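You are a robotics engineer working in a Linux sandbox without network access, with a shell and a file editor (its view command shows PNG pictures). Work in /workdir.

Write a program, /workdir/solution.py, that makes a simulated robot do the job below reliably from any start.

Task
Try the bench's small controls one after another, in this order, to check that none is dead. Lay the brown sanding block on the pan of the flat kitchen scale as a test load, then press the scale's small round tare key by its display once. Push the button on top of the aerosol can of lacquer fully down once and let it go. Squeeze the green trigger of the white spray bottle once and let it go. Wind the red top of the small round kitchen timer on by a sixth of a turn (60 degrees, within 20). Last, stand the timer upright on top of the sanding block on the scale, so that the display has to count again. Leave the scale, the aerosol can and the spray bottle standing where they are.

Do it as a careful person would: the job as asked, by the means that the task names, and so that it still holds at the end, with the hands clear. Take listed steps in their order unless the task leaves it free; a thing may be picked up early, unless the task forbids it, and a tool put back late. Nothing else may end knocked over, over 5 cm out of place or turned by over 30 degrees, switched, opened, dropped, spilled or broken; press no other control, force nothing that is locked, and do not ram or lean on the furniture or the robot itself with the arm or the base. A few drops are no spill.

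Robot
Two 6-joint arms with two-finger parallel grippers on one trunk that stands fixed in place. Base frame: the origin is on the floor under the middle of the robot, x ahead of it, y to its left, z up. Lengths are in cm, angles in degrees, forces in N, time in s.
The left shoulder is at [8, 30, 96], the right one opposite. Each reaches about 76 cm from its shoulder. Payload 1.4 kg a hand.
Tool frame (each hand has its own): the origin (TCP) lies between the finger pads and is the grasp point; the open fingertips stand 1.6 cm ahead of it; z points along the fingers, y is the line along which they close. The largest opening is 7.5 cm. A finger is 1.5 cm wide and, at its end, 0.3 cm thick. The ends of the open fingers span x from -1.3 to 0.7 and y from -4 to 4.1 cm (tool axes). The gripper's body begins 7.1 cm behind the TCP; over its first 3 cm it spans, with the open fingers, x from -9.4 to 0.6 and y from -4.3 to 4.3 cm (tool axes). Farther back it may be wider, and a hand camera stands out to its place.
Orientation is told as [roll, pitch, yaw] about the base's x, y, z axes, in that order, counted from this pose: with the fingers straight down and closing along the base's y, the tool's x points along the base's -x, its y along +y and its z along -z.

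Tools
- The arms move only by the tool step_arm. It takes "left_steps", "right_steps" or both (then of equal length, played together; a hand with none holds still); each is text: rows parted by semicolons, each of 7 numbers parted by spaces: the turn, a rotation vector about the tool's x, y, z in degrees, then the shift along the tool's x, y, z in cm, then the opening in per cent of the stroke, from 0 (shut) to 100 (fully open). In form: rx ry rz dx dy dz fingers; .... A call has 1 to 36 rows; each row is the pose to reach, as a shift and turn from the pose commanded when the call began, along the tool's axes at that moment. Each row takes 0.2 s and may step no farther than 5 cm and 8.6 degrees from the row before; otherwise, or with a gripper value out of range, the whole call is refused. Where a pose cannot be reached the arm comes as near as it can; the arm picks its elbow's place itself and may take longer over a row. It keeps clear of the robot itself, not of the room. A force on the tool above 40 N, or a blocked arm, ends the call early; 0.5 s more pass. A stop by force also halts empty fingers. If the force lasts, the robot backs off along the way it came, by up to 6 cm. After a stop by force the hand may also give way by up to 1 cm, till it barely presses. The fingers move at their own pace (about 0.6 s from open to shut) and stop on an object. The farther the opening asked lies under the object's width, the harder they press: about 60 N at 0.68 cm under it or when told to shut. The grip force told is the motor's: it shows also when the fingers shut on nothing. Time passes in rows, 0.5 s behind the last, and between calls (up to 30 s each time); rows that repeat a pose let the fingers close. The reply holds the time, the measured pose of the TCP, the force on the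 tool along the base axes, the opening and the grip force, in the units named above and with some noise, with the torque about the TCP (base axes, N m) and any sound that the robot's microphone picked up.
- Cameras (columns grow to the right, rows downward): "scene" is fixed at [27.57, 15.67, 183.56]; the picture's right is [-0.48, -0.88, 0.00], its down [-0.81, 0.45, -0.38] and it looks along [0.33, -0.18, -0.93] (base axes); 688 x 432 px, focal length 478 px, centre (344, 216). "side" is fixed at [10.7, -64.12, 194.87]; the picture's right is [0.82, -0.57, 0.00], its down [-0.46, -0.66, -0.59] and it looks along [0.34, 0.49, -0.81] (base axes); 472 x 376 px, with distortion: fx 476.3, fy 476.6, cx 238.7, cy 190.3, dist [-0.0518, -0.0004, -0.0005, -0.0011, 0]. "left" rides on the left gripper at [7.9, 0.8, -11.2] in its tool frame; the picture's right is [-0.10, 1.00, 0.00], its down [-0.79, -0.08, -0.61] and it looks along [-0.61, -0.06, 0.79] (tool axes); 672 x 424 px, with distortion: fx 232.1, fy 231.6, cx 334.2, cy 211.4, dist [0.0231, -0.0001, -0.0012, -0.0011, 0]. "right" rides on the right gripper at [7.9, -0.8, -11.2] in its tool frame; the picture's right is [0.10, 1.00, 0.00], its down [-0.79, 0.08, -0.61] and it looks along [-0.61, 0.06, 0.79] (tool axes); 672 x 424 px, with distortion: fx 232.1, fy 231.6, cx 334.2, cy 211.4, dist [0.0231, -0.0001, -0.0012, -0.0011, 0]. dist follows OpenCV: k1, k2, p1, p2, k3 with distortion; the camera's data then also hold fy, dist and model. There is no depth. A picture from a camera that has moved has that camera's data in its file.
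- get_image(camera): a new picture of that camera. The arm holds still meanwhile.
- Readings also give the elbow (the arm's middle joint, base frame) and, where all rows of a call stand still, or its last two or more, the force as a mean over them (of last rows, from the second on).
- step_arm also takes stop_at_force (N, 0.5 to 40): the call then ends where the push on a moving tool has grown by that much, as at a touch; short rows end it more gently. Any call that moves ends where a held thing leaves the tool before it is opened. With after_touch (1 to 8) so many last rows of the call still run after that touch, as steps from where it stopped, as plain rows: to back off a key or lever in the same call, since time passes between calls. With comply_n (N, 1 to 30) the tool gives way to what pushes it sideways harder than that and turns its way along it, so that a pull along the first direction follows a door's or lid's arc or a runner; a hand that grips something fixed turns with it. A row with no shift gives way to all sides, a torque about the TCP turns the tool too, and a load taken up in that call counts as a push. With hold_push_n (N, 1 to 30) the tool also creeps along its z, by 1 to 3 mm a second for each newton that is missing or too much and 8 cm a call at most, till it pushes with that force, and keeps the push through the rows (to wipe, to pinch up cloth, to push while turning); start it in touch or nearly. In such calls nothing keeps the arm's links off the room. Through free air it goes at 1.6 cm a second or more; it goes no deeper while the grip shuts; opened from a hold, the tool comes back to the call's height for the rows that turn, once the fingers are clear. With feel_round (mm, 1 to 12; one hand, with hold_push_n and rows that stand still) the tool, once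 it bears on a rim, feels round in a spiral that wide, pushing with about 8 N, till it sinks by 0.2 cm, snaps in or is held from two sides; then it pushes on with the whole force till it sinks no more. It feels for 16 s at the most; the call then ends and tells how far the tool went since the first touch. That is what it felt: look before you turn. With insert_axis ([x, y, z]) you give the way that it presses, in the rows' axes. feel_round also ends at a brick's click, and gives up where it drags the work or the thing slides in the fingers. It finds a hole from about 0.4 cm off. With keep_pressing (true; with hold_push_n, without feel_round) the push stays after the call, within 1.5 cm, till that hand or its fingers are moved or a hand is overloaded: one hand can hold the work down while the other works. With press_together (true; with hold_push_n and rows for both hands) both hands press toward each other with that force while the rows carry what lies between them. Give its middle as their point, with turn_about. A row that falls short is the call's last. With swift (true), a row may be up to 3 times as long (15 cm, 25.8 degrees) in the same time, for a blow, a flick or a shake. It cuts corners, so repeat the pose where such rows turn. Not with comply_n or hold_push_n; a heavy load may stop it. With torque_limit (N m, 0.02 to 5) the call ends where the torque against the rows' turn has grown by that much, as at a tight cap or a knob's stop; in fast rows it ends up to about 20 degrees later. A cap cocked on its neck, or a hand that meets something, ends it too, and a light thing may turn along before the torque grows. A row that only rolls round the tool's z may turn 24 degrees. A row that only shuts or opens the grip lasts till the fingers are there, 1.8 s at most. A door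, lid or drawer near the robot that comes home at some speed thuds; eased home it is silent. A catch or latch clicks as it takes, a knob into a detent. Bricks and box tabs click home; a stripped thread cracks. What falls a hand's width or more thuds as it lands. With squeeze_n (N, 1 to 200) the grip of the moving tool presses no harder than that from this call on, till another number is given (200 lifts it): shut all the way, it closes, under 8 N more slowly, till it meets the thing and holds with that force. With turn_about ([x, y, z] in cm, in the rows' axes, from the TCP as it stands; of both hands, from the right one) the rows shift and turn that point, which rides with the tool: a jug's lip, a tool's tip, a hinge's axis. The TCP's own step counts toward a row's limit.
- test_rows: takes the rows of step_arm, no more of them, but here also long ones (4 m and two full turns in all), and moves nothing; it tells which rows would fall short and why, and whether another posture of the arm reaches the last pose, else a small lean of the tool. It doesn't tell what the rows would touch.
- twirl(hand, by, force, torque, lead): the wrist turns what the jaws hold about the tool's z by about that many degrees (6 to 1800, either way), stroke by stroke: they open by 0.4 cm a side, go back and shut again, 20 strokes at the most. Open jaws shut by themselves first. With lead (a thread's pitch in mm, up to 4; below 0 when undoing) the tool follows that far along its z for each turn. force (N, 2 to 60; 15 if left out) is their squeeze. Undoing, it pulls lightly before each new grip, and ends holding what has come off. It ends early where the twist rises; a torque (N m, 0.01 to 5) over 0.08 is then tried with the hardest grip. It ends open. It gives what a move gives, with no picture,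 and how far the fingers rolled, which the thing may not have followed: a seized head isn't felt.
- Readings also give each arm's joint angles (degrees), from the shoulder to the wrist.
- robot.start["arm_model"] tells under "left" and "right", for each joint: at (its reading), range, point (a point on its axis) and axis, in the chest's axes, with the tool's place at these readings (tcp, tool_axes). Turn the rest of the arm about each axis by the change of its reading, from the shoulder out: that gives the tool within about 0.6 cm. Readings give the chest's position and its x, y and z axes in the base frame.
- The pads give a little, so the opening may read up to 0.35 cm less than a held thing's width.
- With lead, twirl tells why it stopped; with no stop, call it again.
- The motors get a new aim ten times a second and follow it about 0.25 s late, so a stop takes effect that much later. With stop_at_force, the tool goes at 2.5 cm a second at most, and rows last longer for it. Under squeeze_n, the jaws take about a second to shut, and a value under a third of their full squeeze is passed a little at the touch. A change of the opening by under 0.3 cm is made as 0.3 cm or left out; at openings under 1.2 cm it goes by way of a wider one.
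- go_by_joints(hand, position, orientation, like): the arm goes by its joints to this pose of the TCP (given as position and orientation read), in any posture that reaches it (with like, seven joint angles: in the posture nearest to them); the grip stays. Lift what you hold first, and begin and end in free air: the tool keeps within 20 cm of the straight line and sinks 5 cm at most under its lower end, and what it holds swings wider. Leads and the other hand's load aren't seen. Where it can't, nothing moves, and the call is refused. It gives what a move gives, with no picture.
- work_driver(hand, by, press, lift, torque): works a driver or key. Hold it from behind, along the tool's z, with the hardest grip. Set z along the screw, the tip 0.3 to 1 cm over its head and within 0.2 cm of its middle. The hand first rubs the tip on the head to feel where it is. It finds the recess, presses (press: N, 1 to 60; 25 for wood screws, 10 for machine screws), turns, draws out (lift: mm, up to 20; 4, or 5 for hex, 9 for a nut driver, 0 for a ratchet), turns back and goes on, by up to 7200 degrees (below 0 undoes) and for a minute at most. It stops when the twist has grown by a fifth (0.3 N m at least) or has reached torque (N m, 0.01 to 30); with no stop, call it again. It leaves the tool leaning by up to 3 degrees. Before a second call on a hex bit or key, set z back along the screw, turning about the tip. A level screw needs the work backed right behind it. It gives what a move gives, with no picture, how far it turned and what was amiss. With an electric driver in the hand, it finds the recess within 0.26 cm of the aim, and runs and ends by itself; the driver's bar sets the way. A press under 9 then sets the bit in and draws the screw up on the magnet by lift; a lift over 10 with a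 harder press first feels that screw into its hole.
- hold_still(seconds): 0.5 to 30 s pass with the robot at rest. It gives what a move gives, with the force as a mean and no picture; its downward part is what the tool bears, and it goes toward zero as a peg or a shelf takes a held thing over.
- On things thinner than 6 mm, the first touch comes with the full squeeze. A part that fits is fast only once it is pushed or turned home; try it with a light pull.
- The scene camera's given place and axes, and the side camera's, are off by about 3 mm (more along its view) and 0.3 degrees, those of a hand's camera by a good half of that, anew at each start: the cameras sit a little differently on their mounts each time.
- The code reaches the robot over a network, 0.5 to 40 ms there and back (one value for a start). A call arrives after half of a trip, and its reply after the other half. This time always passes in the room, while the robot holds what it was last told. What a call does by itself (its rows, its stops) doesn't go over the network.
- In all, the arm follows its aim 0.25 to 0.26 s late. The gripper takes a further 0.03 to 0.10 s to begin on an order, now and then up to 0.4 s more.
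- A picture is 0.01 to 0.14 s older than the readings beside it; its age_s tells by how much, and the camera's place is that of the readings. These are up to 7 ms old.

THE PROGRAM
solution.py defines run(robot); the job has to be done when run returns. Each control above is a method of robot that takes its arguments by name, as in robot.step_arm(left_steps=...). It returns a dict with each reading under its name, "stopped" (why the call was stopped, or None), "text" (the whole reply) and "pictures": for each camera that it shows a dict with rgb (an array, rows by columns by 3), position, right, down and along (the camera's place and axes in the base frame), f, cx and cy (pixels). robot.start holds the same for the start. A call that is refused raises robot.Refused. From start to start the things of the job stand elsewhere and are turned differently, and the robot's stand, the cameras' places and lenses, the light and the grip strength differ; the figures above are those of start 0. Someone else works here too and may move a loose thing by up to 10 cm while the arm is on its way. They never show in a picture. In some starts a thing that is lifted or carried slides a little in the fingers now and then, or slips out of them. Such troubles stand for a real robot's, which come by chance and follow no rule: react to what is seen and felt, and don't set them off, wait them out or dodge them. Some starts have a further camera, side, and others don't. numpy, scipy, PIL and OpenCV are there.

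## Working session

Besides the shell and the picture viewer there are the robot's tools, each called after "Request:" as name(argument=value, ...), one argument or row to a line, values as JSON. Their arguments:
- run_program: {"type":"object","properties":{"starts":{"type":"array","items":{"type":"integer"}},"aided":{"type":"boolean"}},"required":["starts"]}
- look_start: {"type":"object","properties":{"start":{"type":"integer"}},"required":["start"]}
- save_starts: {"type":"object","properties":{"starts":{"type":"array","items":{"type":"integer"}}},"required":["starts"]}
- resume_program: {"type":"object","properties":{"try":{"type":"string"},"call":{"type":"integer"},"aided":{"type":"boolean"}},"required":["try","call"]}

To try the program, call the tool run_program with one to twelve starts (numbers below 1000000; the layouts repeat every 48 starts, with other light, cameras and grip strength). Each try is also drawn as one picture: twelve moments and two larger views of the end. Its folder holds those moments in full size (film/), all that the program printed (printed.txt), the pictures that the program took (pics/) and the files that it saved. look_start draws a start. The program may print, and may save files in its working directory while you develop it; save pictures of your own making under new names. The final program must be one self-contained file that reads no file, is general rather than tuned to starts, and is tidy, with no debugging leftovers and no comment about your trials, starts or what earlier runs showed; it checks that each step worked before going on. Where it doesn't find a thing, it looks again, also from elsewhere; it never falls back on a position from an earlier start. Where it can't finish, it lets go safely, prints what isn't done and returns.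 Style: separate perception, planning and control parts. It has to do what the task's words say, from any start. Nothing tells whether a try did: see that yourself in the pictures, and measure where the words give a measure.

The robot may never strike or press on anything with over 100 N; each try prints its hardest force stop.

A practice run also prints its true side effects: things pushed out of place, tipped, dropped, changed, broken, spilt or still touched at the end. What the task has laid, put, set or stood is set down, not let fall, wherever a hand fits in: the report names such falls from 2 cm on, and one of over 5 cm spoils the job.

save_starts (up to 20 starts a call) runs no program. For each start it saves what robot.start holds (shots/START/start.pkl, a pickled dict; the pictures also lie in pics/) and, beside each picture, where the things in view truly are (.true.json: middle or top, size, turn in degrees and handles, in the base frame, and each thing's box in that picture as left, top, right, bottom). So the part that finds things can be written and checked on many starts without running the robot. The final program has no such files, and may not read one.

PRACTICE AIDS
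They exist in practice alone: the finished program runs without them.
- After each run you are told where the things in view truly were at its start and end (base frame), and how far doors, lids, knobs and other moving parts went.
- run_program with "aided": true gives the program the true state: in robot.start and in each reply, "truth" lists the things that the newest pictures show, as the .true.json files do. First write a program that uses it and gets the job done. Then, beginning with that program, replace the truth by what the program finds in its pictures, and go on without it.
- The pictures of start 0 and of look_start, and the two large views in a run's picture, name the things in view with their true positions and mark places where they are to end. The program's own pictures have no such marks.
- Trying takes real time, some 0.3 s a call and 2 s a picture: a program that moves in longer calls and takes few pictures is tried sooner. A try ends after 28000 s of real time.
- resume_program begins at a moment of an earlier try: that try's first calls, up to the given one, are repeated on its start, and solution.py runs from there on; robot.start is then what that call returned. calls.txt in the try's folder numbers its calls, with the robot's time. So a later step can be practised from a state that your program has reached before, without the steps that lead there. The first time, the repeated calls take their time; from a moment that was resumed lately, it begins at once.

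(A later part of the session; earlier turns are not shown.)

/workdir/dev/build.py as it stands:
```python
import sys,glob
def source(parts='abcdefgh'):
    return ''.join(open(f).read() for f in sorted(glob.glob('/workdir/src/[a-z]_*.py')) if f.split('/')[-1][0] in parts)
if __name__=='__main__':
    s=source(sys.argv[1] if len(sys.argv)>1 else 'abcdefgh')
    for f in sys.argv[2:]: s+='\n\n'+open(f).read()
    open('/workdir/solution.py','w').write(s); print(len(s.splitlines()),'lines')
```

```bash
cd /workdir; cat src/e_eyes.py src/f_plan.py
```

```text
def dial_reading(view, place):
    """How far the timer's dial is wound past a numeral (0 to 60); None if its pointer is out of sight."""
    offsets = np.arange(-66, 67)
    angles = np.radians(bearing(transform(inverse(place), view.eye)) + offsets)
    ring = np.c_[np.cos(angles), np.sin(angles), 0 * angles]

    def marks(colour, radius, low, high, width):
        """How strongly marks of a colour show round the timer, between two heights."""
        points = transform(place, radius * ring + np.linspace(low, high, 7)[:, None, None] * UP)
        band = view.sample(COLOURS.index(colour), points).mean(axis=0)
        return gaussian_filter1d((band - minimum_filter1d(band, 21)) * view.shows(points).all(axis=0), width)

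    pointer = marks("red", 3.2, 2.3, 3.0, 1.5)
    at = offsets[np.argmax(pointer)]
    if pointer.max() < 0.15 or abs(at) > 59:
        return None
    ink = marks("dark", 3.05, 4.45, 4.9, 4) * np.cos(np.radians(offsets)) * (np.abs(offsets) < 55)
    return float(at - np.argmax(np.bincount(offsets % 60, ink))) % 60


class Dial:
    """How far the timer is wound, followed from reading to reading. At rest it has run down to zero."""

    RUN_DOWN = 0.1  # degrees a second

    def __init__(self):
        self.angle, self.time, self.is_known = 0.0, 0.0, False

    def read(self, view, place, time):
        """Takes a reading if the view gives one; since the last, the dial has had one stroke at most."""
        reading = dial_reading(view, place)
        if reading is not None:
            least = max(self.angle - self.RUN_DOWN * (time - self.time), 0) - 12
            self.angle, self.time, self.is_known = least + (reading - least) % 60, time, True


def within_reach(points):
    """Which points lie on the part of the bench that the job's things can be on."""
    from_shoulder = np.hypot(points[:, 0] - 8, np.abs(points[:, 1]) - 30)
    return (from_shoulder < 78) & (points[:, 0] > 28)


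def surface_under(points, places):
    """The height at which a thing would rest at these points."""
    heights = np.full(len(points), BENCH_TOP)
    for name in ("scale", "block"):
        if name in places:
            place = places[name]
            inside = distances(name, place, points * [1, 1, 0] + UP * (place[2, 3] + 1)) < 0
            heights[inside] = np.maximum(heights[inside], place[2, 3] + MODELS[name].prisms[0][6])
    return heights


def evidence(views, name, place, others):
    """How far views speak for (above zero) or against a thing at a place, and the place fitted to them."""
    total = 0.0
    for view in views:
        fitted = refine(view, {name: place}, RESTING, (5, 3), others)[0][name]
        contour = Contour(view, name, fitted, others)
        support = contour.support()
        total += support - 0.35 * contour.in_sight
        place = fitted if support > SURE else place
    return total, place


class Eyes:
    """Keeps the places of the things, and the arms' offsets, in step with what the cameras show."""

    def __init__(self, robot, hands):
        self.robot, self.hands = robot, hands
        self.places = {}
        self.fixed = [camera for camera in ("scene", "side") if camera in robot.start["pictures"]]
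        self.mounts = {name: self.find_mount(name) for name in HANDS}

    def find_mount(self, name):
        """The camera's pose on a hand, from how it sees the open fingers."""
        picture, tool = self.robot.start["pictures"][name], read_pose(self.robot.start, name)
        view = View(picture, camera_of(picture))
        refine(view, {"open fingers": tool}, FIXED, (10, 6, 4, 3, 3), camera_doubt=np.eye(6) * 0.17 ** 2)
        return inverse(tool) @ view.camera

    def view(self, camera):
        """A new view, its camera and the things that it bears out fitted to each other."""
        picture = self.robot.get_image(camera=camera)["pictures"][camera]
        balls = np.concatenate([hand.balls() for hand in self.hands.values()])
        hand = self.hands.get(camera)
        if hand is None:
            view = View(picture, camera_of(picture), balls)
            self.register(view, np.diag([0.4, 0.4, 0.6, 0.3, 0.3, 0.3]) ** 2, view.eye)
            return view
        hand.arm.age()
        view = View(picture, hand.pose @ self.mounts[camera], balls)
        if hand.load:
            self.fit_load(view, hand)
        self.locate(hand, view)
        return view

    def locate(self, hand, view, enough=SURE):
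        """Corrects an arm's offsets by where its camera must have been for this view."""
        view.camera = hand.pose @ self.mounts[hand.name]
        doubt = self.register(view, hand.arm.pose_doubt(hand.posture), hand.pose[:3, 3], enough)
        if doubt is not None:
            hand.arm.learn(hand.reading, view.camera @ inverse(self.mounts[hand.name]), doubt)

    def occluders(self):
        return {**self.places, **{hand.load.name: hand.pose @ hand.load.place
                                  for hand in self.hands.values() if hand.load}}

    def register(self, view, doubt, pivot, enough=SURE):
        """Fits a view to the known things. Gives the doubt that remains, or None if none is borne out."""
        start, others = view.camera, self.occluders()
        chosen = {name: place for name, place in self.places.items()
                  if Contour(view, name, place, others).in_sight > 0.6}
        while chosen:
            change = likeliest_change(view, chosen, others, doubt, pivot)
            fitted, remaining = refine(view, chosen, RESTING, (8, 5, 3, 3), others, doubt, pivot, change)
            support = {name: Contour(view, name, place, others).support() for name, place in fitted.items()}
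            worst = min(support, key=support.get)
            if support[worst] > LOST and max(support.values()) > enough:
                for name in fitted:
                    if support[name] > SURE:
                        self.put(name, fitted[name])
                return remaining
            del chosen[worst]
            view.camera = start
        return None

    def put(self, name, place):
        """Notes a place, taking the thing to rest flat on what lies under it."""
        under = {other: at for other, at in self.places.items() if name in CARRIED.get(other, ())}
        self.places[name] = standing([*place[:2, 3], surface_under(place[None, :3, 3], under)[0]], yaw_of(place))

    def fit_load(self, view, hand):
        """Finds how the held thing now sits in the fingers."""
        name, expected = hand.load.name, hand.pose @ hand.load.place
        fits = [refine(view, {name: expected}, doubt, reaches)[0][name]
                for doubt, reaches in ((LOOSE / 3, (6, 4, 3)), (LOOSE, (24, 16, 10, 6, 4, 3)))]
        supports = [Contour(view, name, place).support() for place in fits]
        best = int(supports[1] > supports[0] + 0.05)
        if supports[best] > LOST and travel(expected, fits[best]) > 1.0:
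            hand.load.place = inverse(hand.pose) @ fits[best]

    def search(self, name, views):
        """Looks for a thing all over the views, and notes the place that they bear out best."""
        others = {other: place for other, place in self.occluders().items() if other != name}
        under = {other: at for other, at in self.places.items() if name in CARRIED.get(other, ())}
        guesses = [self.places[name]] if name in self.places else []
        middle = guesses[0][:3, 3] if guesses else np.array([55.0, 0.0, BENCH_TOP])
        heights = {BENCH_TOP, *surface_under(np.array([at[:3, 3] for at in under.values()]).reshape(-1, 3), under)}
        for view, height in itertools.product(views, heights):
            def allowed(points):
                return within_reach(points) & (np.abs(surface_under(points, under) - height) < 0.1)
            guesses.append(find(view, name, np.r_[middle[:2], height], allowed, others)[1])
        weighed = [evidence(views, name, guess, others) for guess in guesses if guess is not None]
        weight, place = max(weighed, key=lambda pair: pair[0], default=(0, None))
        if weight > 0.15:
            self.put(name, place)
        return weight > 0.15

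    def survey(self, cameras):
        """Searches these cameras' views for each thing not clearly where it was. Gives needed ones not found."""
        views, unsure = [], THINGS
        for camera in cameras:
            views.append(self.view(camera))
            if not self.places or camera == cameras[-1]:
                unsure = [name for name in THINGS if name not in self.places
                          or evidence(views, name, self.places[name], self.places)[0] < 0.6]
                unsure = [name for name in unsure if not self.search(name, views)]
        return NEEDED.intersection(unsure)

    def look(self, hand, name):
        """Gives a view from a hand if it shows the thing, and no other thing has moved."""
        view, others = self.view(hand.name), self.occluders()
        contours = {other: Contour(view, other, place, others) for other, place in self.places.items()}
        missing = [other for other, contour in contours.items() if contour.support() < (
            LOST if other == name else 0.25 * (contour.in_sight == 1))]
        if not missing:
            return view
        before, views = dict(self.places), [view, *map(self.view, self.fixed)]
        found = {other: self.search(other, views) for other in missing}
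        if any(travel(before[other], self.places[other]) > 1.5 for other in missing):
            return None
        if name not in missing:
            return view
        hand.arm.doubt *= 4
        if found[name]:  # it has not moved, so the hand is not where it is read
            self.locate(hand, view, LOST)
        return view if Contour(view, name, self.places[name], self.occluders()).support() > LOST else None


# =============================================================================
# Planning
# =============================================================================

PARKS = {"left": pose((32, 36, 108), tool_axes(-22, 44)), "right": pose((32, -36, 108), tool_axes(22, 44))}
LOOKOUTS = [("left", pose((38, 18, 103), tool_axes(-5, 16))), ("right", pose((36, -8, 105), tool_axes(10, 20)))]
PLATFORM_FRONT, PLATFORM_TOP = 16.0, 89.0
CARRY_HEIGHT = 2.0
STANDOFFS = {"block": 5.0, "timer": 6.5, "dial": 4.5}


@dataclass
class Load:
    name: str
    place: np.ndarray  # in the tool frame


@dataclass
class Approach:
    """How a hand comes to a thing: its opening, and its poses in the thing's frame."""
    hand: str
    opening: float
    standoff: np.ndarray
    work: np.ndarray
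    rating: float
    turn: float = 0.0        # the turn that there is room for, once it grips
    base: str = None         # what the thing is to be carried to (None: the bench)
    goal: np.ndarray = None  # and its place on that


def backed(tool, back=4.0, up=3.0):
    """The pose drawn back along the fingers and raised."""
    return pose(UP * up) @ tool @ pose(-UP * back)


def clearance(arm, postures, opening, places, load=None, target=None):
    """For each posture, the least room left round the arm and its load.

    At work on a target, the fingers may touch that, and need less room than the rest of the arm.
    """
    def room(points, names):
        gaps = np.minimum(points[..., 2] - BENCH_TOP,
                          np.maximum(points[..., 0] - PLATFORM_FRONT, points[..., 2] - PLATFORM_TOP))
        for name in names:
            gaps = np.minimum(gaps, distances(name, places[name], points, 8.0))
        return gaps

    centres, radii = arm.balls(postures, opening)
    first = len(radii) - len(finger_balls(0))
    limbs = room(centres[:, :first], places) - radii[:first]
    fingers = room(centres[:, first:], set(places) - {target}) - radii[first:]
    gaps = [limbs, fingers * (2.5 if target else 1.0)]
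    if load:
        foot = MODELS[load.name].edges[::7, :3] * [1, 1, 0]
        gaps.append(1.5 * room(transform(arm.poses(postures) @ load.place, foot), places))
    return np.concatenate(gaps, axis=1).min(1)


def rate(arm, poses, opening, places, target):
    """Rates sets of poses (the last axis before the poses' own) by the slack and the room that they leave."""
    shape = poses.shape[:-2]
    postures = arm.postures(poses).reshape(-1, shape[-1], 6)
    slack = arm.slack(postures.reshape(-1, 6)).reshape(-1, shape[-1]).min(1)
    room = np.zeros(len(slack))
    if np.any(slack > 3):
        room[slack > 3] = clearance(arm, postures[slack > 3].reshape(-1, 6), opening, places,
                                    target=target).reshape(-1, shape[-1]).min(1)
    crooked = np.abs(postures[:, -1, 4] - 90) / 250
    rating = slack.clip(0, 10) / 10 + room.clip(0, 2.5) / 1.25 - crooked
    return np.where(room > 0.6, rating, -np.inf).reshape(shape[:-1])


def waypoints(start, goal, load):
    """Poses that a way may lead through; with a load they keep it upright."""
    random = np.random.default_rng(0)
    if load:
        line = between(start, goal, np.linspace(0, 1, 7))
        low, high = sorted([start[2, 3], goal[2, 3]])
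        near = [shifted(p, UP * (z - p[2, 3])) for p in line for z in (low, high, high + 2, high + 4, high + 7)]
        spread, up = np.array([6, 6, 0, 0, 0, 20]), 9
    else:
        near = [backed(p, back, up) for p in (start, goal) for back in (0, 5, 10) for up in (0, 3, 7, 13, 20)]
        spread, up = np.array([9, 9, 2, 5, 15, 15]), 22
    line = between(start, goal, random.uniform(0, 1, 120))
    return near + [nudged(p, spread * random.standard_normal(6) + np.r_[UP * random.uniform(0, up), 0, 0, 0],
                          p[:3, 3]) for p in line]


def route(arm, start, goal, opening, places, load=None):
    """Poses that lead in straight lines from start to goal, with as much room as is to be had."""
    nodes = np.array([start, goal, *waypoints(start, goal, load)])
    least_slack = min(2.0, *(arm.slack(arm.postures(nodes[:2])) - 0.5))
    if least_slack < -1:
        raise Failure("the pose is out of reach")
    nodes = nodes[arm.slack(arm.postures(nodes)) > least_slack]
    end_room = clearance(arm, arm.postures(nodes[:2]), opening, places, load)

    def spare(poses, margin):
        """Room beyond the margin, which shrinks toward ends that have less."""
        postures = arm.postures(poses)
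        if arm.slack(postures).min() <= least_slack:
            return np.array([-1.0])
        eased = [room - 0.15 + 0.15 * travel(end, poses) for room, end in zip(end_room, nodes)]
        return clearance(arm, postures, opening, places, load) - np.minimum(np.minimum(*eased), margin)

    lengths = np.array([travel(node, nodes) for node in nodes]) + 3.0
    if load:
        heights = nodes[:, 2, 3] - nodes[:2, 2, 3].min()
        lengths *= 1 + 0.1 * (heights + heights[:, None])
    for margin in (2.5, 1.3, 0.6, min(0.6, *end_room) - 0.4):
        free = spare(nodes, margin) > 0
        costs, checked = np.where(free & free[:, None], lengths, np.inf), set()
        for _ in range(150):
            ahead = dijkstra(costs, indices=1, return_predecessors=True)[1]
            if ahead[0] < 0:
                break
            way = [0]
            while way[-1] != 1:
                way.append(ahead[way[-1]])
            for a, b in set(zip(way, way[1:])) - checked:
                fractions = np.linspace(0, 1, int(travel(nodes[a], nodes[b]) / 1.2) + 3)
                if spare(between(nodes[a], nodes[b], fractions), margin).min() < 0:
                    costs[a, b] = costs[b, a] = np.inf
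                    break
                checked.add((a, b))
            else:
                return list(nodes[way[1:]])
    raise Failure("there is no free way")


def best_approach(arms, places, name, opening, options):
    """The best of options (standoff and work pose in the thing's frame, and a cost) for either hand."""
    poses, costs = np.array([option[:2] for option in options]), np.array([option[2] for option in options])
    poses = np.stack([poses[:, 0], [between(a, b, [0.5])[0] for a, b in poses], poses[:, 1]], axis=1)
    ratings = {hand: rate(arm, places[name] @ poses, opening, places, name) - costs for hand, arm in arms.items()}
    hand = max(ratings, key=lambda hand: ratings[hand].max())
    best = np.argmax(ratings[hand])
    if not np.isfinite(ratings[hand][best]):
        raise Failure(f"no hand can get at the {name}")
    return Approach(hand, opening, poses[best, 0], poses[best, 2], ratings[hand][best])


def plan_key(arms, places):
    """The tip of the shut fingers, steep on the tare key."""
    options = []
    for azimuth, tilt in itertools.product(range(-180, 180, 10), range(10, 50, 5)):
        axes = tool_axes(azimuth, tilt)
        work = pose(TARE_KEY + TIP_RADIUS * UP - axes @ TIP, axes)
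        options.append((backed(work), work, abs(tilt - 25) / 50 + abs(azimuth) / 300))
    return best_approach(arms, places, "scale", 0.0, options)


def plan_button(arms, places):
    """The shut fingers laid flat on the can's button, where they cannot slide off."""
    options = []
    for azimuth, tilt in itertools.product(range(-180, 180, 5), (87, 82)):
        axes = tool_axes(azimuth, tilt)
        work = pose(CAN_BUTTON - axes @ FINGER_EDGE, axes)
        options.append((backed(work, 5.0, 2.0), work, (87 - tilt) / 20))
    return best_approach(arms, places, "can", 0.0, options)


def plan_trigger(arms, places):
    """The fingertips from the side round the bottle's neck and trigger, best from a little below the head."""
    options = []
    for side, skew, tilt in itertools.product((0, 180), (0, -4, 4, -8, 8), range(85, 110, 3)):
        axes = tool_axes(side + skew, tilt)
        work = pose(TRIGGER_GRIP + axes[:, 2] * [-0.9, -0.9, 1.5], axes)
        options.append((backed(work, 6.0, -0.5), work, abs(skew) / 10 + (106 - tilt) / 20))
    return best_approach(arms, places, "bottle", STROKE, options)


def grip_pose(tilt, tip_height, back=0.0):
    """The hand round a thing, in its frame: pointing along its x, with the fingertips at a height."""
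    axes = tool_axes(0, tilt)
    return pose((-back, 0, tip_height + TIP_RADIUS - (axes @ TIP)[2]), axes)


def grips_of(name):
    """The grips by which a thing can be carried, and their costs."""
    heights, backs = {"block": ((0.8, 1.9), (0, 1.5, 3)), "timer": ((2.0, 3.0, 4.0), (0,))}[name]
    options = list(itertools.product(range(5, 70, 5), heights, backs))
    return (np.array([grip_pose(*option) for option in options]),
            np.array([abs(tilt - 25) / 100 + 0.35 * (height - heights[0]) + 0.15 * back
                      for tilt, height, back in options]))


def turned_round(place, step):
    return np.array([place @ standing((0, 0, 0), yaw) for yaw in range(0, 360, step)])


def alike(name, place):
    """The places that a thing's symmetry makes the same as this one."""
    return turned_round(place, MODELS[name].symmetry or 10)


def descents(work, height):
    """Poses on the way down from a height to each work pose, along a new axis before the poses' own.

    The fingertips sink straight, so that they turn nothing if they brush it; the hand leans back to spare reach.
    """
    return np.stack([shifted(work @ pose(axes=rotation([0, -1.8 * up, 0])), up * UP)
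                     for up in (height, 0.4 * height, 0)], axis=-3)


def rate_grips(arms, places, name, spots):
    """Ratings by hand, spot and grip, for picking a thing up from the spots or setting it down there."""
    work = spots[:, None] @ grips_of(name)[0]
    poses = np.concatenate([shifted(work, CARRY_HEIGHT * UP)[:, :, None], descents(work, STANDOFFS[name])], axis=2)
    return np.array([rate(arm, poses, STROKE, places, name) for arm in arms.values()])


def best_leg(name, sources, source_ratings, goals, goal_ratings):
    """The best rating of carrying a thing in one grip, and the hand, source, goal and grip that give it."""
    turn = np.abs(wrap(np.array([[yaw_of(goal) - yaw_of(source) for goal in goals] for source in sources])))
    a, b = source_ratings[:, :, None], goal_ratings[:, None]
    total = 0.7 * np.minimum(a, b) + 0.15 * (a + b) - turn[..., None] / 300 - grips_of(name)[1]
    return total.max(), np.unravel_index(np.argmax(total), total.shape)


def free_spots(places, name):
    """Points near a thing where it could stand: on bench that is known to be there, as things stand on it."""
    corners = [transform(place, MODELS[other].edges[:, :3])[:, :2] for other, place in places.items()]
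    hull = cv2.convexHull(np.concatenate(corners).astype(np.float32))
    steps = sorted(itertools.product(np.arange(-21, 22, 3.0), repeat=2), key=lambda step: np.hypot(*step))
    points = places[name][:2, 3] + steps
    return [np.r_[point, BENCH_TOP] for point in points if cv2.pointPolygonTest(hull, tuple(point), True) > 2]


def stands_free(places, name, place):
    foot = transform(place, MODELS[name].edges[:, :3] * [1, 1, 0] + UP)
    return all(distances(other, at, foot).min() > 1.5 for other, at in places.items() if other != name)


def plan_leg(arms, places, name, goals):
    """The approach that picks a thing up to set it on one of the goals."""
    sources = alike(name, places[name])
    others = {other: place for other, place in places.items() if other != name}
    rating, (hand, source, goal, grip) = best_leg(name, sources, rate_grips(arms, places, name, sources),
                                                  goals, rate_grips(arms, others, name, goals))
    frame = inverse(places[name]) @ sources[source]
    standoff, _, work = descents(frame @ grips_of(name)[0][grip], STANDOFFS[name])
    return Approach(list(arms)[hand], STROKE, standoff, work, rating, goal=goals[goal] @ inverse(frame))


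def plan_stopover(arms, places, name, goals):
    """A place on the bench from which a thing can be carried to the goals, and the rating by that way."""
    others = {other: place for other, place in places.items() if other != name}
    sources = alike(name, places[name])
    source_ratings, goal_ratings = rate_grips(arms, places, name, sources), rate_grips(arms, others, name, goals)
    spots = [standing(point, yaw) for point in free_spots(places, name)
             for yaw in range(0, max(MODELS[name].symmetry, 1), 15)]
    best = (-np.inf, None)
    for spot in [spot for spot in spots if stands_free(places, name, spot)][:60]:
        turns = alike(name, spot)
        ratings = rate_grips(arms, others, name, turns)
        rating = min(best_leg(name, sources, source_ratings, turns, ratings)[0],
                     best_leg(name, turns, ratings, goals, goal_ratings)[0])
        if rating > best[0] + 0.1:
            best = rating, turns
    return best


def plan_carry(arms, places, name):
    """The next leg of a thing's way to its seat: straight there, or to a stopover if that is far easier."""
    base, point, _ = SEATS[name]
    goals = turned_round(places[base] @ pose(point), 10)
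    approach = plan_leg(arms, places, name, goals)
    approach.base, approach.goal = base, inverse(places[base]) @ approach.goal
    if approach.rating < 1.6:
        rating, spots = plan_stopover(arms, places, name, goals)
        if rating > approach.rating + 0.3:
            approach = plan_leg(arms, places, name, spots)
    if not np.isfinite(approach.rating):
        raise Failure(f"no hand can carry the {name}")
    return approach


def plan_setting(arm, places, load, work, goal):
    """The hand's pose that sets its load on a goal, making up for as much of a slide in the fingers as it can.

    The pose work, in the load's frame, is the grip as it was planned.
    """
    foot = MODELS[load.name].edges[:, :3] * [1, 1, 0]
    for tool in between(goal @ inverse(load.place), goal @ work, np.linspace(0, 1, 4)):
        for turn in (0, -10, 10, -20, 20):
            held = tool @ load.place
            lowest = np.r_[held[:2, 3], transform(held, foot)[:, 2].min()]
            setting = shifted(turned(tool, turn * UP, lowest), goal[:3, 3] - lowest)
            if np.isfinite(rate(arm, np.array([shifted(setting, CARRY_HEIGHT * UP), setting]), STROKE, places, load.name)):
                return setting
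    raise Failure(f"the {load.name} cannot be set down in this grip")


def plan_refuge(arm, tool, places, load):
    """The hand's pose that sets its load on the nearest free spot of the bench."""
    held = tool @ load.place
    for point in free_spots({**places, load.name: held}, load.name):
        spot = standing(point, yaw_of(held))
        work = spot @ inverse(load.place)
        if stands_free(places, load.name, spot) and np.isfinite(rate(arm, work[None], STROKE, places, load.name)):
            return work
    raise Failure(f"there is no free spot for the {load.name}")


def plan_winding(arms, places, wanted=60):
    """The approach to the timer's dial that leaves most room for a clockwise turn."""
    step, tilts = 5, np.arange(15, 70, 5)
    grips = np.array([grip_pose(tilt, DIAL_GRIP_HEIGHT) for tilt in tilts])
    poses = descents(turned_round(places["timer"], step)[:, None] @ grips, STANDOFFS["dial"])
    options = []
    for hand, arm in arms.items():
        ratings = worst = rate(arm, poses, STROKE, places, "timer") - np.abs(tilts - 35) / 60
        for count in range(1, wanted // step + 1):
            worst = np.minimum(worst, np.roll(ratings, count, axis=0))
            index = np.unravel_index(np.argmax(worst), worst.shape)
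            options.append((worst[index] - 15 / (count * step), hand, index, count * step))
    rating, hand, index, turn = max(options, key=lambda option: option[0])
    if not np.isfinite(rating):
        raise Failure("no hand can turn the timer")
    standoff, _, grip = inverse(places["timer"]) @ poses[index]
    return Approach(hand, STROKE, standoff, grip, rating, turn)
```

```bash
cd /workdir; cat src/g_control.py src/h_job.py
```

```text
# =============================================================================
# Control
# =============================================================================

def eased(count):
    """Fractions of a way, a row each, that begin and end slowly."""
    return (1 - np.cos(np.linspace(0, np.pi, count + 1)[1:])) / 2


class Hand:
    """Moves one soft arm and its gripper. Its command is the aim plus a lead that overcomes friction."""

    FRICTION = np.array([0.2, 0.7, 0.6, 0.45, 0.3, 0.3])  # the lead that a moving joint needs

    def __init__(self, robot, name, readings):
        self.robot, self.name, self.readings = robot, name, readings
        self.arm = Arm(robot.start, name)
        self.fingers, self.load, self.sounds = 100.0, None, []
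        self.way_out = None  # while the hand is at a thing: the move, in its own frame, that takes it clear
        self.resync()

    @property
    def reading(self):
        return np.array(self.readings[f"{self.name}_joint angles"], float)[Arm.JOINTS]

    @property
    def posture(self):
        return self.reading + self.arm.offsets

    @property
    def pose(self):
        return self.arm.poses(self.posture)[0]

    @property
    def aimed_pose(self):
        return self.arm.poses(self.aim + self.arm.offsets)[0]

    @property
    def opening(self):
        return float(np.clip(self.readings[f"{self.name}_opening"], 0, STROKE))

    def balls(self):
        centres, radii = self.arm.balls(self.posture, self.opening)
        return np.c_[centres[0], radii]

    def resync(self):
        """Makes the command the pose that is read, so that it is known again."""
        self.aim, self.command = self.reading, self.reading
        self.lead, self.strain = np.zeros(6), np.zeros(6)
        with contextlib.suppress(self.robot.Refused):
            self.readings.update(self.robot.go_by_joints(
                hand=self.name, position=self.readings[f"{self.name}_position"],
                orientation=self.readings[f"{self.name}_orientation"]))

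    def send(self, commands, **options):
        """Plays commanded joint angles as rows, with long steps split."""
        rows = [self.command]
        for command in commands:
            change = change_between(*self.arm.poses([rows[-1], command]))
            count = 1 + int(max(np.linalg.norm(change[:3]) / 4.5, np.linalg.norm(change[3:]) / 7))
            rows.extend(np.linspace(rows[-1], command, count + 1)[1:])
        for chunk in np.array_split(np.array(rows[1:]), (len(rows) + 34) // 36):
            steps = inverse(self.arm.poses(self.command)) @ self.arm.poses(chunk)
            table = np.c_[rotation_vector(steps), steps[:, :3, 3], np.full(len(steps), self.fingers)]
            text = ";".join(" ".join(f"{value:.3f}" for value in row) for row in table)
            try:
                reply = self.robot.step_arm(**{f"{self.name}_steps": text}, **options)
            except self.robot.Refused as refusal:
                reply = {"stopped": str(refusal)}
            self.readings.update(reply)
            self.command = chunk[-1]
            self.sounds.append(str(reply.get("heard", "")))
            trouble = reply["stopped"] or next((key for key in reply if "out of reach" in key), None)
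            if trouble:
                self.resync()
                raise Failure(f"the {self.name} arm was stopped ({trouble})")

    def commands(self, poses, pushes=0.0, at=None):
        """The commands that lead the hand through poses while it bears down at a point (or its TCP)."""
        postures = self.arm.postures(poses)
        if np.isnan(postures).any():
            raise Failure("a pose on the way is out of reach")
        commands = []
        for tool, posture, push in zip(poses, postures, np.broadcast_to(pushes, len(poses))):
            aim = posture - self.arm.offsets
            self.lead = np.clip(self.lead + 3 * (aim - self.aim), -self.FRICTION, self.FRICTION)
            self.aim = aim
            force = UP * ((WEIGHTS[self.load.name] if self.load else 0.0) - push)
            self.strain = self.arm.strain(posture, force, tool[:3, 3] if at is None else at)
            commands.append(aim + self.lead + self.strain)
        return commands

    def follow(self, poses, pace=2.0):
        """Goes through poses in straight lines, easing in and out, at pace cm a row on average."""
        path = []
        for a, b in zip([self.aimed_pose, *poses], poses):
            path.extend(between(a, b, eased(int(travel(a, b) / pace) + 3)))
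        self.send(self.commands(np.array(path + path[-1:] * 2)))

    def back_off(self):
        """Leaves the thing that the hand is at, upward first if that is where the way out leads."""
        if self.way_out is not None:
            start, end, self.way_out = self.aimed_pose, self.aimed_pose @ self.way_out, None
            self.follow([shifted(start, np.clip(end[2, 3] - start[2, 3], 0, 1.5) * UP), end], pace=0.9)

    def miss(self, goal):
        """How far the hand is off a pose; its height and its turn matter less."""
        return np.linalg.norm(change_between(self.pose, goal) * [1, 1, 0.5, 0.1, 0.1, 0.1])

    def settle(self, goal):
        """Corrects the command until the joints are read at the goal."""
        self.aim = self.arm.postures(goal)[0] - self.arm.offsets
        for _ in range(4):
            if self.miss(goal) < 0.2:
                break
            error = self.aim - self.reading
            way = np.sign(error)
            lead = way * np.clip((self.command - self.strain - self.reading) * way, 0.6 * self.FRICTION,
                                 2.5 * self.FRICTION)
            command = np.where(np.abs(error) > 0.06, self.aim + lead + self.strain, self.command)
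            self.send(np.linspace(self.command, command, 3)[[1, 2, 2, 2]])
        self.lead = np.clip(self.command - self.strain - self.aim, -self.FRICTION, self.FRICTION)

    def bear_down(self, tool, pushes, at=None):
        """Comes slowly to a pose and stays there while the downward push takes these values, a row each."""
        count = int(travel(self.aimed_pose, tool) / 0.25)
        phases = np.r_[np.arange(1, count + 1) / (count + 1), np.ones(len(pushes))]
        self.send(self.commands(between(self.aimed_pose, tool, phases), np.r_[np.zeros(count), pushes], at))

    def twist(self, axis, angle, push, lift):
        """Bears down or lifts, turns clockwise about an upright axis and eases off, all in one call."""
        rise, turn = np.linspace(0, 1, 5), eased(int(angle / 3.5) + 4)
        parts, efforts = np.r_[np.zeros(4), turn, np.ones(7)], np.r_[rise[1:], np.ones(len(turn)), rise[::-1], 0, 0]
        poses = [shifted(turned(self.aimed_pose, -angle * part * UP, axis), lift * effort * UP)
                 for part, effort in zip(parts, efforts)]
        self.send(self.commands(np.array(poses), push * efforts))

    def set_fingers(self, opening, squeeze=40):
        if self.fingers != 100 * opening / STROKE:
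            self.fingers = 100 * opening / STROKE
            self.send([self.command] * 7, squeeze_n=squeeze)

    def is_holding(self):
        """Whether the shut fingers stand as far apart as the block and the timer are wide."""
        return self.fingers == 0 and 5.6 < self.opening < 6.7


# =============================================================================
# The job
# =============================================================================

HOVER = 0.9  # the height over a button at which the fingers are aligned
KEY_PUSHES = [2, 4, 5, 5]
BUTTON_PUSHES = [4, 8, 12, 16, 19, 19, 19, 19, 19, 14, 9, 4, 2, 2, 2]  # eased off, or the arm counts as blocked
WINDING_PUSH = 12.0
DIAL_AIM, DIAL_ENOUGH, LONGEST_STROKE = 68.0, 58.0, 35.0  # a little past 60, as the timer runs down


class Job:
    """The steps of the bench check. Each makes sure that it has worked, and may be begun again."""

    def __init__(self, robot):
        self.readings = dict(robot.start)
        self.hands = {name: Hand(robot, name, self.readings) for name in HANDS}
        self.arms = {name: hand.arm for name, hand in self.hands.items()}
        self.eyes = Eyes(robot, self.hands)
        self.places = self.eyes.places
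        self.dial = Dial()
        self.worked = set()  # the things whose control has clicked

    # ---- getting about ----

    def go(self, hand, goal):
        way = route(hand.arm, hand.aimed_pose, goal, hand.opening, self.places, hand.load)
        hand.follow(way, pace=1.2 if hand.load else 2.0)

    def park(self, *names):
        for name in names:
            if travel(self.hands[name].pose, PARKS[name]) > 4:
                self.go(self.hands[name], PARKS[name])

    def take_turn(self, name):
        """The hand that is to work next, after the other one has made room."""
        self.park(*set(HANDS) - {name})
        return self.hands[name]

    def look_round(self):
        """Finds the things with the hands out of the way, and from over the bench if some stay hidden."""
        self.park(*HANDS)
        missing = self.eyes.survey([*self.eyes.fixed, *HANDS])
        for name, lookout in LOOKOUTS:
            if missing:
                self.go(self.take_turn(name), lookout)
                missing &= self.eyes.survey([*self.eyes.fixed, name])
        self.park(*HANDS)
        if missing:
            raise Failure(f"cannot find the {' and the '.join(sorted(missing))}")

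    def reach(self, name, plan):
        """Brings a hand to the standoff of a planned approach to a thing, in sight of it."""
        for _ in range(3):
            approach = plan(self.arms, self.places)
            hand, planned_for = self.take_turn(approach.hand), self.places[name]
            self.go(hand, planned_for @ approach.standoff)
            hand.set_fingers(approach.opening)
            if self.eyes.look(hand, name) and travel(planned_for, self.places[name]) < 2.5:
                return hand, approach
        raise Failure(f"cannot get a clear sight of the {name}")

    def close_in(self, hand, name, approach, above):
        """Goes from the standoff to the work pose. Gives the view from there, or None if the thing is amiss."""
        def goal():
            return shifted(self.places[name] @ approach.work, above * UP)

        hand.follow([self.places[name] @ approach.standoff], pace=0.7)
        hand.settle(self.places[name] @ approach.standoff)
        hand.way_out = inverse(approach.work) @ approach.standoff
        hand.follow([goal()], pace=0.7)
        for tolerance in (0.3, 0.38, 0.45):
            if travel(hand.pose, goal()) > 2.0:
                break
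            hand.settle(goal())
            view = self.eyes.look(hand, name)
            if not view or hand.miss(goal()) < tolerance:
                return view
        return None

    def get_at(self, name, plan, above=0.0):
        """Brings a hand to the work pose of a plan, or just above it. Gives the hand, approach and view."""
        for _ in range(3):
            hand, approach = self.reach(name, plan)
            view = self.close_in(hand, name, approach, above)
            if view:
                return hand, approach, view
            hand.back_off()
        raise Failure(f"cannot get the fingers to the {name}")

    # ---- carrying ----

    def is_seated(self, name, share=1.0):
        """Whether a thing stands upright on its seat, within a share of the leeway there."""
        base, point, leeway = SEATS[name]
        offset = transform(inverse(self.places[base]), self.places[name][:3, 3]) - point
        return np.all(np.abs(offset) < share * leeway)

    def pick(self, hand, name):
        hand.set_fingers(0)
        if not hand.is_holding():
            raise Failure(f"the fingers have missed the {name}")
        hand.load = Load(name, inverse(hand.pose) @ self.places.pop(name))
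        hand.follow([shifted(hand.aimed_pose, CARRY_HEIGHT * UP)], pace=0.7)

    def put(self, hand, approach):
        """Carries the load over its goal (on a base, or on the bench), aligns it by sight and lowers it."""
        def tool(height):
            goal = self.places[approach.base] @ approach.goal if approach.base else approach.goal
            return shifted(plan_setting(hand.arm, self.places, hand.load, approach.work, goal), height * UP)

        for _ in range(5):
            self.go(hand, tool(CARRY_HEIGHT))
            hand.settle(tool(CARRY_HEIGHT))
            seen = self.eyes.look(hand, approach.base)
            if not hand.is_holding():
                raise Failure(f"the {hand.load.name} has slipped out")
            if seen and travel(hand.pose, tool(CARRY_HEIGHT)) < 1.2:
                hand.follow([tool(1.0), tool(-0.4)], pace=0.4)
                return
        raise Failure(f"cannot align the {hand.load.name}")

    def let_go(self, hand):
        """Opens the fingers and draws them back."""
        if hand.load:
            load, hand.load = hand.load, None
            self.eyes.put(load.name, hand.pose @ load.place)
        hand.set_fingers(STROKE)
        hand.back_off()

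    def seat(self, name):
        """Sets a thing on its seat, unless it is there."""
        if self.is_seated(name):
            return
        for leg in range(4):
            hand, approach, _ = self.get_at(name, functools.partial(plan_carry, name=name))
            self.pick(hand, name)
            self.put(hand, approach)
            self.let_go(hand)
            if not self.eyes.look(hand, name):
                self.look_round()
            if self.is_seated(name, 1.0 if leg else 0.8):
                return
        raise Failure(f"the {name} will not stay on the {SEATS[name][0]}")

    # ---- the controls ----

    @contextlib.contextmanager
    def working(self, hand, name):
        """Notes a thing's click, even if the move is cut short, so that it is never worked twice."""
        hand.sounds.clear()
        try:
            yield
        finally:
            if any("click" in sound for sound in hand.sounds):
                self.worked.add(name)
        if name not in self.worked:
            raise Failure(f"the control of the {name} does not click")

    def press(self, hand, name, approach, point, pushes):
        """Presses a button down once with the shut fingers."""
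        place = self.places[name]
        with self.working(hand, name):
            hand.bear_down(place @ approach.work, pushes, transform(place, point))
            hand.back_off()

    def twist(self, hand, angle, push, lift=0.0):
        """Turns the timer's dial clockwise. Pushed down, its body stays; lifted, it turns along."""
        hand.set_fingers(0)
        if not hand.is_holding():
            raise Failure("the fingers have missed the dial")
        self.dial.is_known = False
        hand.twist(self.places["timer"][:3, 3], angle, push, lift)
        hand.set_fingers(STROKE)

    def read_dial(self, view):
        """Whether the dial is now known to be wound far enough."""
        if view:
            self.dial.read(view, self.places["timer"], self.readings["time_s"])
        return self.dial.is_known and self.dial.angle >= DIAL_ENOUGH

    # ---- the steps ----

    def find_things(self):
        """The left hand begins low among the things, so it rises and is put away first."""
        self.eyes.survey([*self.eyes.fixed, *HANDS])
        left = self.hands["left"]
        if left.pose[2, 3] < BENCH_TOP + 12:
            left.follow([shifted(left.pose, 7 * UP)])
        self.park("left")
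        self.eyes.survey([*self.eyes.fixed, "left"])
        self.look_round()

    def lay_block(self):
        self.seat("block")

    def press_tare(self):
        if "scale" not in self.worked:
            self.seat("block")
            hand, approach, _ = self.get_at("scale", plan_key, HOVER)
            if not self.is_seated("block"):
                raise Failure("the block has left the pan")
            self.press(hand, "scale", approach, TARE_KEY, KEY_PUSHES)

    def push_can(self):
        if "can" not in self.worked:
            hand, approach, _ = self.get_at("can", plan_button, HOVER)
            self.press(hand, "can", approach, CAN_BUTTON, BUTTON_PUSHES)

    def squeeze_trigger(self):
        if "bottle" not in self.worked:
            hand = self.get_at("bottle", plan_trigger)[0]
            with self.working(hand, "bottle"):
                hand.set_fingers(0, squeeze=35)
                self.let_go(hand)

    def wind_timer(self):
        """Winds stroke by stroke, reading the dial; while its pointer is hidden, turns the whole timer."""
        for _ in range(40):
            hand, approach, view = self.get_at("timer", plan_winding)
            wound = self.read_dial(view)
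            if not wound:
                if self.dial.is_known:
                    self.twist(hand, min(approach.turn, LONGEST_STROKE, DIAL_AIM - self.dial.angle), WINDING_PUSH)
                else:
                    self.twist(hand, approach.turn, -WEIGHTS["timer"], lift=0.6)
                wound = self.read_dial(self.eyes.look(hand, "timer"))
            self.let_go(hand)
            if wound:
                return
        raise Failure("the dial does not turn")

    def stand_timer(self):
        if not self.is_seated("timer"):
            self.seat("block")
            self.seat("timer")
        self.look_round()
        if not self.is_seated("timer"):
            raise Failure("the timer has not stayed on the block")

    # ---- when a step goes wrong ----

    def free(self, hand):
        """Sets down what a hand still holds, and takes it away from the things."""
        if hand.load and hand.is_holding():
            with contextlib.suppress(Failure):
                self.go(hand, shifted(plan_refuge(hand.arm, hand.pose, self.places, hand.load), CARRY_HEIGHT * UP))
            place = hand.pose @ hand.load.place
            drop = place[2, 3] - surface_under(place[None, :3, 3], self.places)[0]
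            with contextlib.suppress(Failure):
                hand.follow([shifted(hand.pose, -(drop + 0.4) * UP)], pace=0.4)
        if hand.load or hand.opening > 1:
            self.let_go(hand)
        hand.back_off()
        self.park(hand.name)

    def attempt(self, step, tries=5):
        """Does a step. After any trouble it frees the hands, looks round and begins the step again."""
        for tries_left in reversed(range(tries)):
            try:
                return step()
            except (Failure, ValueError) as trouble:
                for hand in self.hands.values():
                    with contextlib.suppress(Failure, ValueError):
                        self.free(hand)
                if not tries_left:
                    raise Failure(trouble) from trouble
                with contextlib.suppress(Failure, ValueError):
                    self.look_round()


def run(robot):
    job = Job(robot)
    steps = [("find the things", job.find_things),
             ("lay the block on the scale", job.lay_block),
             ("press the tare key", job.press_tare),
             ("push the can's button", job.push_can),
             ("squeeze the trigger", job.squeeze_trigger),
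             ("wind the timer", job.wind_timer),
             ("stand the timer on the block", job.stand_timer)]
    for index, (_, step) in enumerate(steps):
        try:
            job.attempt(step)
        except Failure as trouble:
            print(f"Stopped, as {trouble}. Not done: " + "; ".join(words for words, _ in steps[index:]) + ".")
            return
    print(f"All steps are done. The dial was read at {job.dial.angle:.0f} degrees.")
```

```bash
cd /workdir/dev; cat wrap.py lib.py t28.py t21.py; ls; ls ../runs | tail -30
```

```text
import pickle, time, traceback
np.set_printoptions(precision=2,suppress=True,linewidth=220)
_run=run
_LOG=[]; _OUT=open('out.txt','w'); _TRUTH={}; _T=[0]
def say(*a): print('%5.1f #%d'%(_T[0],len(_LOG)-1),*a,file=_OUT,flush=True)
class _Rec:
    def __init__(s,r): s.r=r; s.start=r.start; s.Refused=r.Refused; _LOG.append(('start',{},r.start)); s.note(r.start)
    def note(s,o):
        for t in o.get('truth',[]): _TRUTH[t['name']]=t
        _T[0]=o.get('time_s',_T[0])
    def __getattr__(s,n):
        def f(**k):
            try: o=getattr(s.r,n)(**k)
            except s.r.Refused as e: _LOG.append((n,k,None)); say('REFUSED',n,e); raise
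            _LOG.append((n,k,o)); s.note(o)
            if o.get('stopped'): say('STOP',o['stopped'])
            if o.get('heard'): say('HEARD',o['heard'])
            return o
        return f
def _trace(cls,name,fmt):
    f=getattr(cls,name)
    def g(*a,**k):
        r=f(*a,**k); x=fmt(r,*a,**k)
        if x: say(name,x)
        return r
    setattr(cls,name,g)
def _pl(n,p): return '%s(%.1f,%.1f,%.1f|%d%s)'%(n[:2],*p[:3,3],yaw_of(p),'' if lean_of(p)<1 else ' lean%d'%lean_of(p))
def _tool(p):
    z=p[:3,2]; return '(%.1f,%.1f,%.1f az%d t%d)'%(*p[:3,3],bearing(z-p[:3,0]),np.degrees(np.arccos(-z[2])))
def _tr():
    out=[]
    for k,n in(('sanding block','bl'),('kitchen timer','ti')):
        t=_TRUTH.get(k)
        if t: out.append('%s%s|%d,%d'%(n,t['centre'],t['yaw'],t['tilt']))
    return ' '.join(out+[str(_TRUTH[k]['now']) for k in('dial','kitchen scale tare button','lacquer spray button','spray bottle trigger') if k in _TRUTH])
_offs={}
def _view(r,s,c):
    o=s.occluders(); t=' '.join('%s%.2f'%(n[:2],C.support()) for n,p in o.items() for C in[Contour(r,n,p,o)] if C.in_sight>.6)
    if c in HANDS:
        h=s.hands[c]; d=change_between(h.arm.poses(h.reading+_offs.get(c,0))[0],h.pose); _offs[c]=h.arm.offsets
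        t+=' d=%s'%d.round(1)
        if h.load: t+=' load '+_pl(h.load.name,h.pose@h.load.place)
    return c+' '+t
_trace(Eyes,'view',_view)
_trace(Eyes,'search',lambda r,s,n,v:'%s %s'%(n,_pl(n,s.places[n]) if r else 'NOT FOUND'))
_trace(Eyes,'survey',lambda r,s,*a:' '.join(_pl(n,p) for n,p in s.places.items()))
_trace(Eyes,'look',lambda r,s,h,n,*a:'%s %s  T %s'%('ok' if r else 'NO',_pl(n,s.places[n]) if n else '',_tr()))
_trace(Hand,'follow',lambda r,s,p,*a,**k:'%s %d %s lag %s'%(s.name[0],len(p),_tool(p[-1]),change_between(p[-1],s.pose).round(1)))
_trace(Hand,'settle',lambda r,s,p,*a,**k:'%s'%change_between(p,s.pose))
_trace(Hand,'bear_down',lambda r,s,p,*a,**k:'%s F %s T %s'%(change_between(p,s.pose),s.readings[s.name+'_ft_force'],_tr()))
_trace(Hand,'twist',lambda r,s,p,*a,**k:'%s %s T %s'%(a,change_between(s.aimed_pose,s.pose),_tr()))
_trace(Hand,'set_fingers',lambda r,s,*a,**k:'%s %.2f T %s'%(a,s.opening,_tr()))
import sys
_fr=Job.free
def _free(s,h):
    e=sys.exc_info()[1]
    if h.name=='left': say('TROUBLE',repr(e) if isinstance(e,Failure) else traceback.format_exc(),_tr())
    return _fr(s,h)
Job.free=_free
_dr=dial_reading
def dial_reading(*a):
    r=_dr(*a); say('dial',r,_tr()); return r
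for _n in('lay_block','press_tare','push_can','squeeze_trigger','wind_timer','stand_timer'): _trace(Job,_n,lambda r,s:'========== DONE')
def run(robot):
    try: _run(_Rec(robot))
    except Exception: say(traceback.format_exc()); print(traceback.format_exc()[-400:])
    finally:
        say('cpu',time.process_time()); pickle.dump(_LOG,open('log.pkl','wb'))
import copy
_STATES=[]; _ev=Eyes.view
def _view2(s,c,*a,**k):
    _STATES.append(dict(i=len(_LOG),camera=c,caller=sys._getframe(1).f_code.co_name,wanted=sys._getframe(1).f_locals.get('name'),places=dict(s.places),mounts=s.mounts,truth=dict(_TRUTH),
        hands={n:dict(offsets=h.arm.offsets,shift=h.arm.shift,doubt=h.arm.doubt.copy(),load=h.load and (h.load.name,h.load.place),readings={k:v for k,v in h.readings.items() if k.startswith(n)}) for n,h in s.hands.items()}))
    return _ev(s,c,*a,**k)
Eyes.view=_view2
_run2=run
def run(robot):
    try: _run2(robot)
    finally: pickle.dump(_STATES,open('states.pkl','wb'))
import sys; sys.path.insert(0,'/workdir/dev')
from common import *
import common
from build import source
exec(compile(source(),'solution','exec'))
np.set_printoptions(precision=2,suppress=True,linewidth=200)
NAMES={'block':('sanding block',0),'timer':('kitchen timer',-90),'scale':('kitchen scale',90),'can':('lacquer spray can',90),'bottle':('spray bottle',-90),'stamp':('rubber stamp',90)}
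def true_places(things):
    if not isinstance(things,dict): things={t['name']:t for t in things}
    out={}
    for n,(k,dy) in NAMES.items():
        if k in things:
            t=things[k]; out[n]=standing([*t['centre'][:2],t['foot_top_z'][0]],t['yaw']+dy)@pose([0,.35*(n=='bottle'),0])
    return out
class View(View):
    def __init__(s,p,camera=None,balls=np.empty((0,4))):
        super().__init__(p,camera_of(p) if camera is None else camera,balls); s.rgb=p['rgb']
def draw(view,places,S=2,rgb=None,label=False):
    im=cv2.resize(view.rgb if rgb is None else rgb,None,fx=S,fy=S,interpolation=cv2.INTER_CUBIC)
    for n,p in places.items():
        c=Contour(view,n,p,places)
        if not len(c.points): continue
        off,st=c.search(3)
        for uv,o,s in zip((view.project(c.points)+.5)*S-.5,off,st):
            cv2.circle(im,tuple((uv*16).astype(int)),10,(0,255,0) if s>.3 and abs(o)<1.5 else (255,0,255),-1,cv2.LINE_AA,4)
        if label: cv2.putText(im,'%s %.2f'%(n,c.support()),tuple((view.project(c.points).mean(0)*S).astype(int)+10),0,.45,(0,0,255),1)
    return im
def hand_views(n):
    L=runlog(n); last={}
    for i,(name,kw,o) in enumerate(L):
        if not o: continue
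        last.update({k:v for k,v in o.items() if k!='pictures'})
        for c,p in o.get('pictures',{}).items(): yield i,c,p,dict(last)
def robot_balls(arms,o):
    out=[]
    for h in HANDS:
        c,r=arms[h].balls(np.array(o[h+'_joint angles'])[Arm.JOINTS],o[h+'_opening']); out.append(np.c_[c[0],r])
    return np.concatenate(out)
def in_reach(P): return np.min([np.linalg.norm(P[:,:2]-[8,y],axis=1) for y in(30,-30)],0)<76
def states(run):
    import pickle
    n,s=run.split(':'); d='/workdir/runs/%03d_start%s'%(int(n),s); L=pickle.load(open(d+'/log.pkl','rb')); return L,pickle.load(open(d+'/states.pkl','rb'))
def restore(L,S):
    class Stub:
        start=L[0][2]; k=S['i']-1
        def get_image(s,camera):
            for j in list(range(S['i'],len(L))):
                if L[j][0]!='get_image': break
                if camera in L[j][2]['pictures']: return L[j][2]
            raise KeyError(camera)
    r=Stub(); hands={}
    for n,d in S['hands'].items():
        h=Hand.__new__(Hand); h.name,h.readings,h.arm=n,d['readings'],Arm(r.start,n); h.arm.offsets,h.arm.doubt=d['offsets'],d['doubt'].copy(); h.arm.shift=d.get('shift',np.zeros(3)); h.load=d['load'] and Load(*d['load']); hands[n]=h
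    E=Eyes.__new__(Eyes); E.robot,E.hands,E.places,E.mounts=r,hands,dict(S['places']),S['mounts']; E.fixed=[c for c in('scene','side') if c in r.start['pictures']]
    return E
from lib import *
import sys,glob
# where the load truly sits relative to the read TCP, call by call, while it is held
for d in sorted(sum((glob.glob('/workdir/runs/%03d_start%s'%(int(a.split(':')[0]),(a+':*').split(':')[1])) for a in sys.argv[1:]),[])):
    import pickle
    L=pickle.load(open(d+'/log.pkl','rb')); prev={}
    for i,(n,k,o) in enumerate(L):
        if not o or 'truth' not in o or n!='step_arm': continue
        for h in HANDS:
            if not(5.6<o[h+'_opening']<6.7 and o[h+'_grip_force']>10): prev.pop(h,None); continue
            T=read_pose(o,h)
            c=[t for t in o['truth'] if t['name'] in('sanding block','kitchen timer')]
            if not c: continue
            t=min(c,key=lambda t:np.linalg.norm(np.array(t['centre'])-T[:3,3]+[0,0,1.7]))
            rel=transform(inverse(T),t['centre'])
            if h in prev and prev[h][2]==t['name'] and (np.linalg.norm(rel-prev[h][0])>.6 or abs(t['tilt']-prev[h][1])>4): print(d[-11:],i,t['name'][-5:],'rel',prev[h][0],'->',rel,'world',T[:3,:3]@(rel-prev[h][0]),'tilt',prev[h][1],t['tilt'],'z',t['centre'][2],'open',o[h+'_opening'],o[h+'_grip_force'])
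            prev[h]=rel,t['tilt'],t['name']
from lib import *
import sys,pickle
# replays a run's views with the present code, and draws some
ims=[]
for a in sys.argv[1:]:
    run,want=a.split('#'); want=[int(x) for x in want.split(',')]
    L,SS=states(run); arms={h:Arm(L[0][2],h) for h in HANDS}; places={}
    for S in SS:
        if S['i']>max(want): break
        E=restore(L,S)
        for h in HANDS: E.hands[h].arm=arms[h]
        for n,p in S['places'].items():
            if n not in places or np.linalg.norm(p[:3,3]-places[n][:3,3])>1.6: places[n]=p
        for n in set(places)-set(S['places']): del places[n]
        E.places=places; c=S['camera']
        if S['i'] in want:
            p=L[S['i']][2]['pictures'][c]; h=E.hands.get(c)
            ims.append(cv2.resize(draw(View(p,h.pose@E.mounts[c]) if h else View(p),E.occluders(),1,label=True),(672,424)))
        v=E.view(c)
        if S['i'] in want: ims.append(cv2.resize(draw(v,E.occluders(),1,label=True),(672,424))); print(a,h and h.arm.offsets)
cv2.imwrite('../out/z.png',np.vstack([np.hstack(ims[i:i+2]) for i in range(0,len(ims),2)])[...,::-1])
a1.py
a2.py
build.py
can.py
common.py
e1.py
e2.py
e3.py
e4.py
e5.py
e6.py
e7.py
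e8.py
ed.py
explib.py
f1.py
f2.py
f3.py
kin.py
lib.py
p1.py
p2.py
par.pkl
replay.py
shapes.py
show.py
sum.py
t1.py
t10.py
t11.py
t12.py
t13.py
t14.py
t15.py
t16.py
t17.py
t18.py
t19.py
t2.py
t20.py
t21.py
t22.py
t23.py
t24.py
t25.py
t26.py
t27.py
t28.py
t3.py
t4.py
t5.py
t6.py
t7.py
t8.py
t9.py
wrap.py
x1.py
x2.py
025_start18
025_start19
025_start21
025_start22
025_start23
025_start6
025_start9
026_start11
026_start21
026_start23
026_start24
026_start25
026_start26
026_start27
026_start28
027_start24
028_start24
029_start24
030_start24
030_start29
030_start30
030_start31
030_start32
030_start33
030_start34
030_start35
030_start36
030_start37
030_start38
030_start39
```

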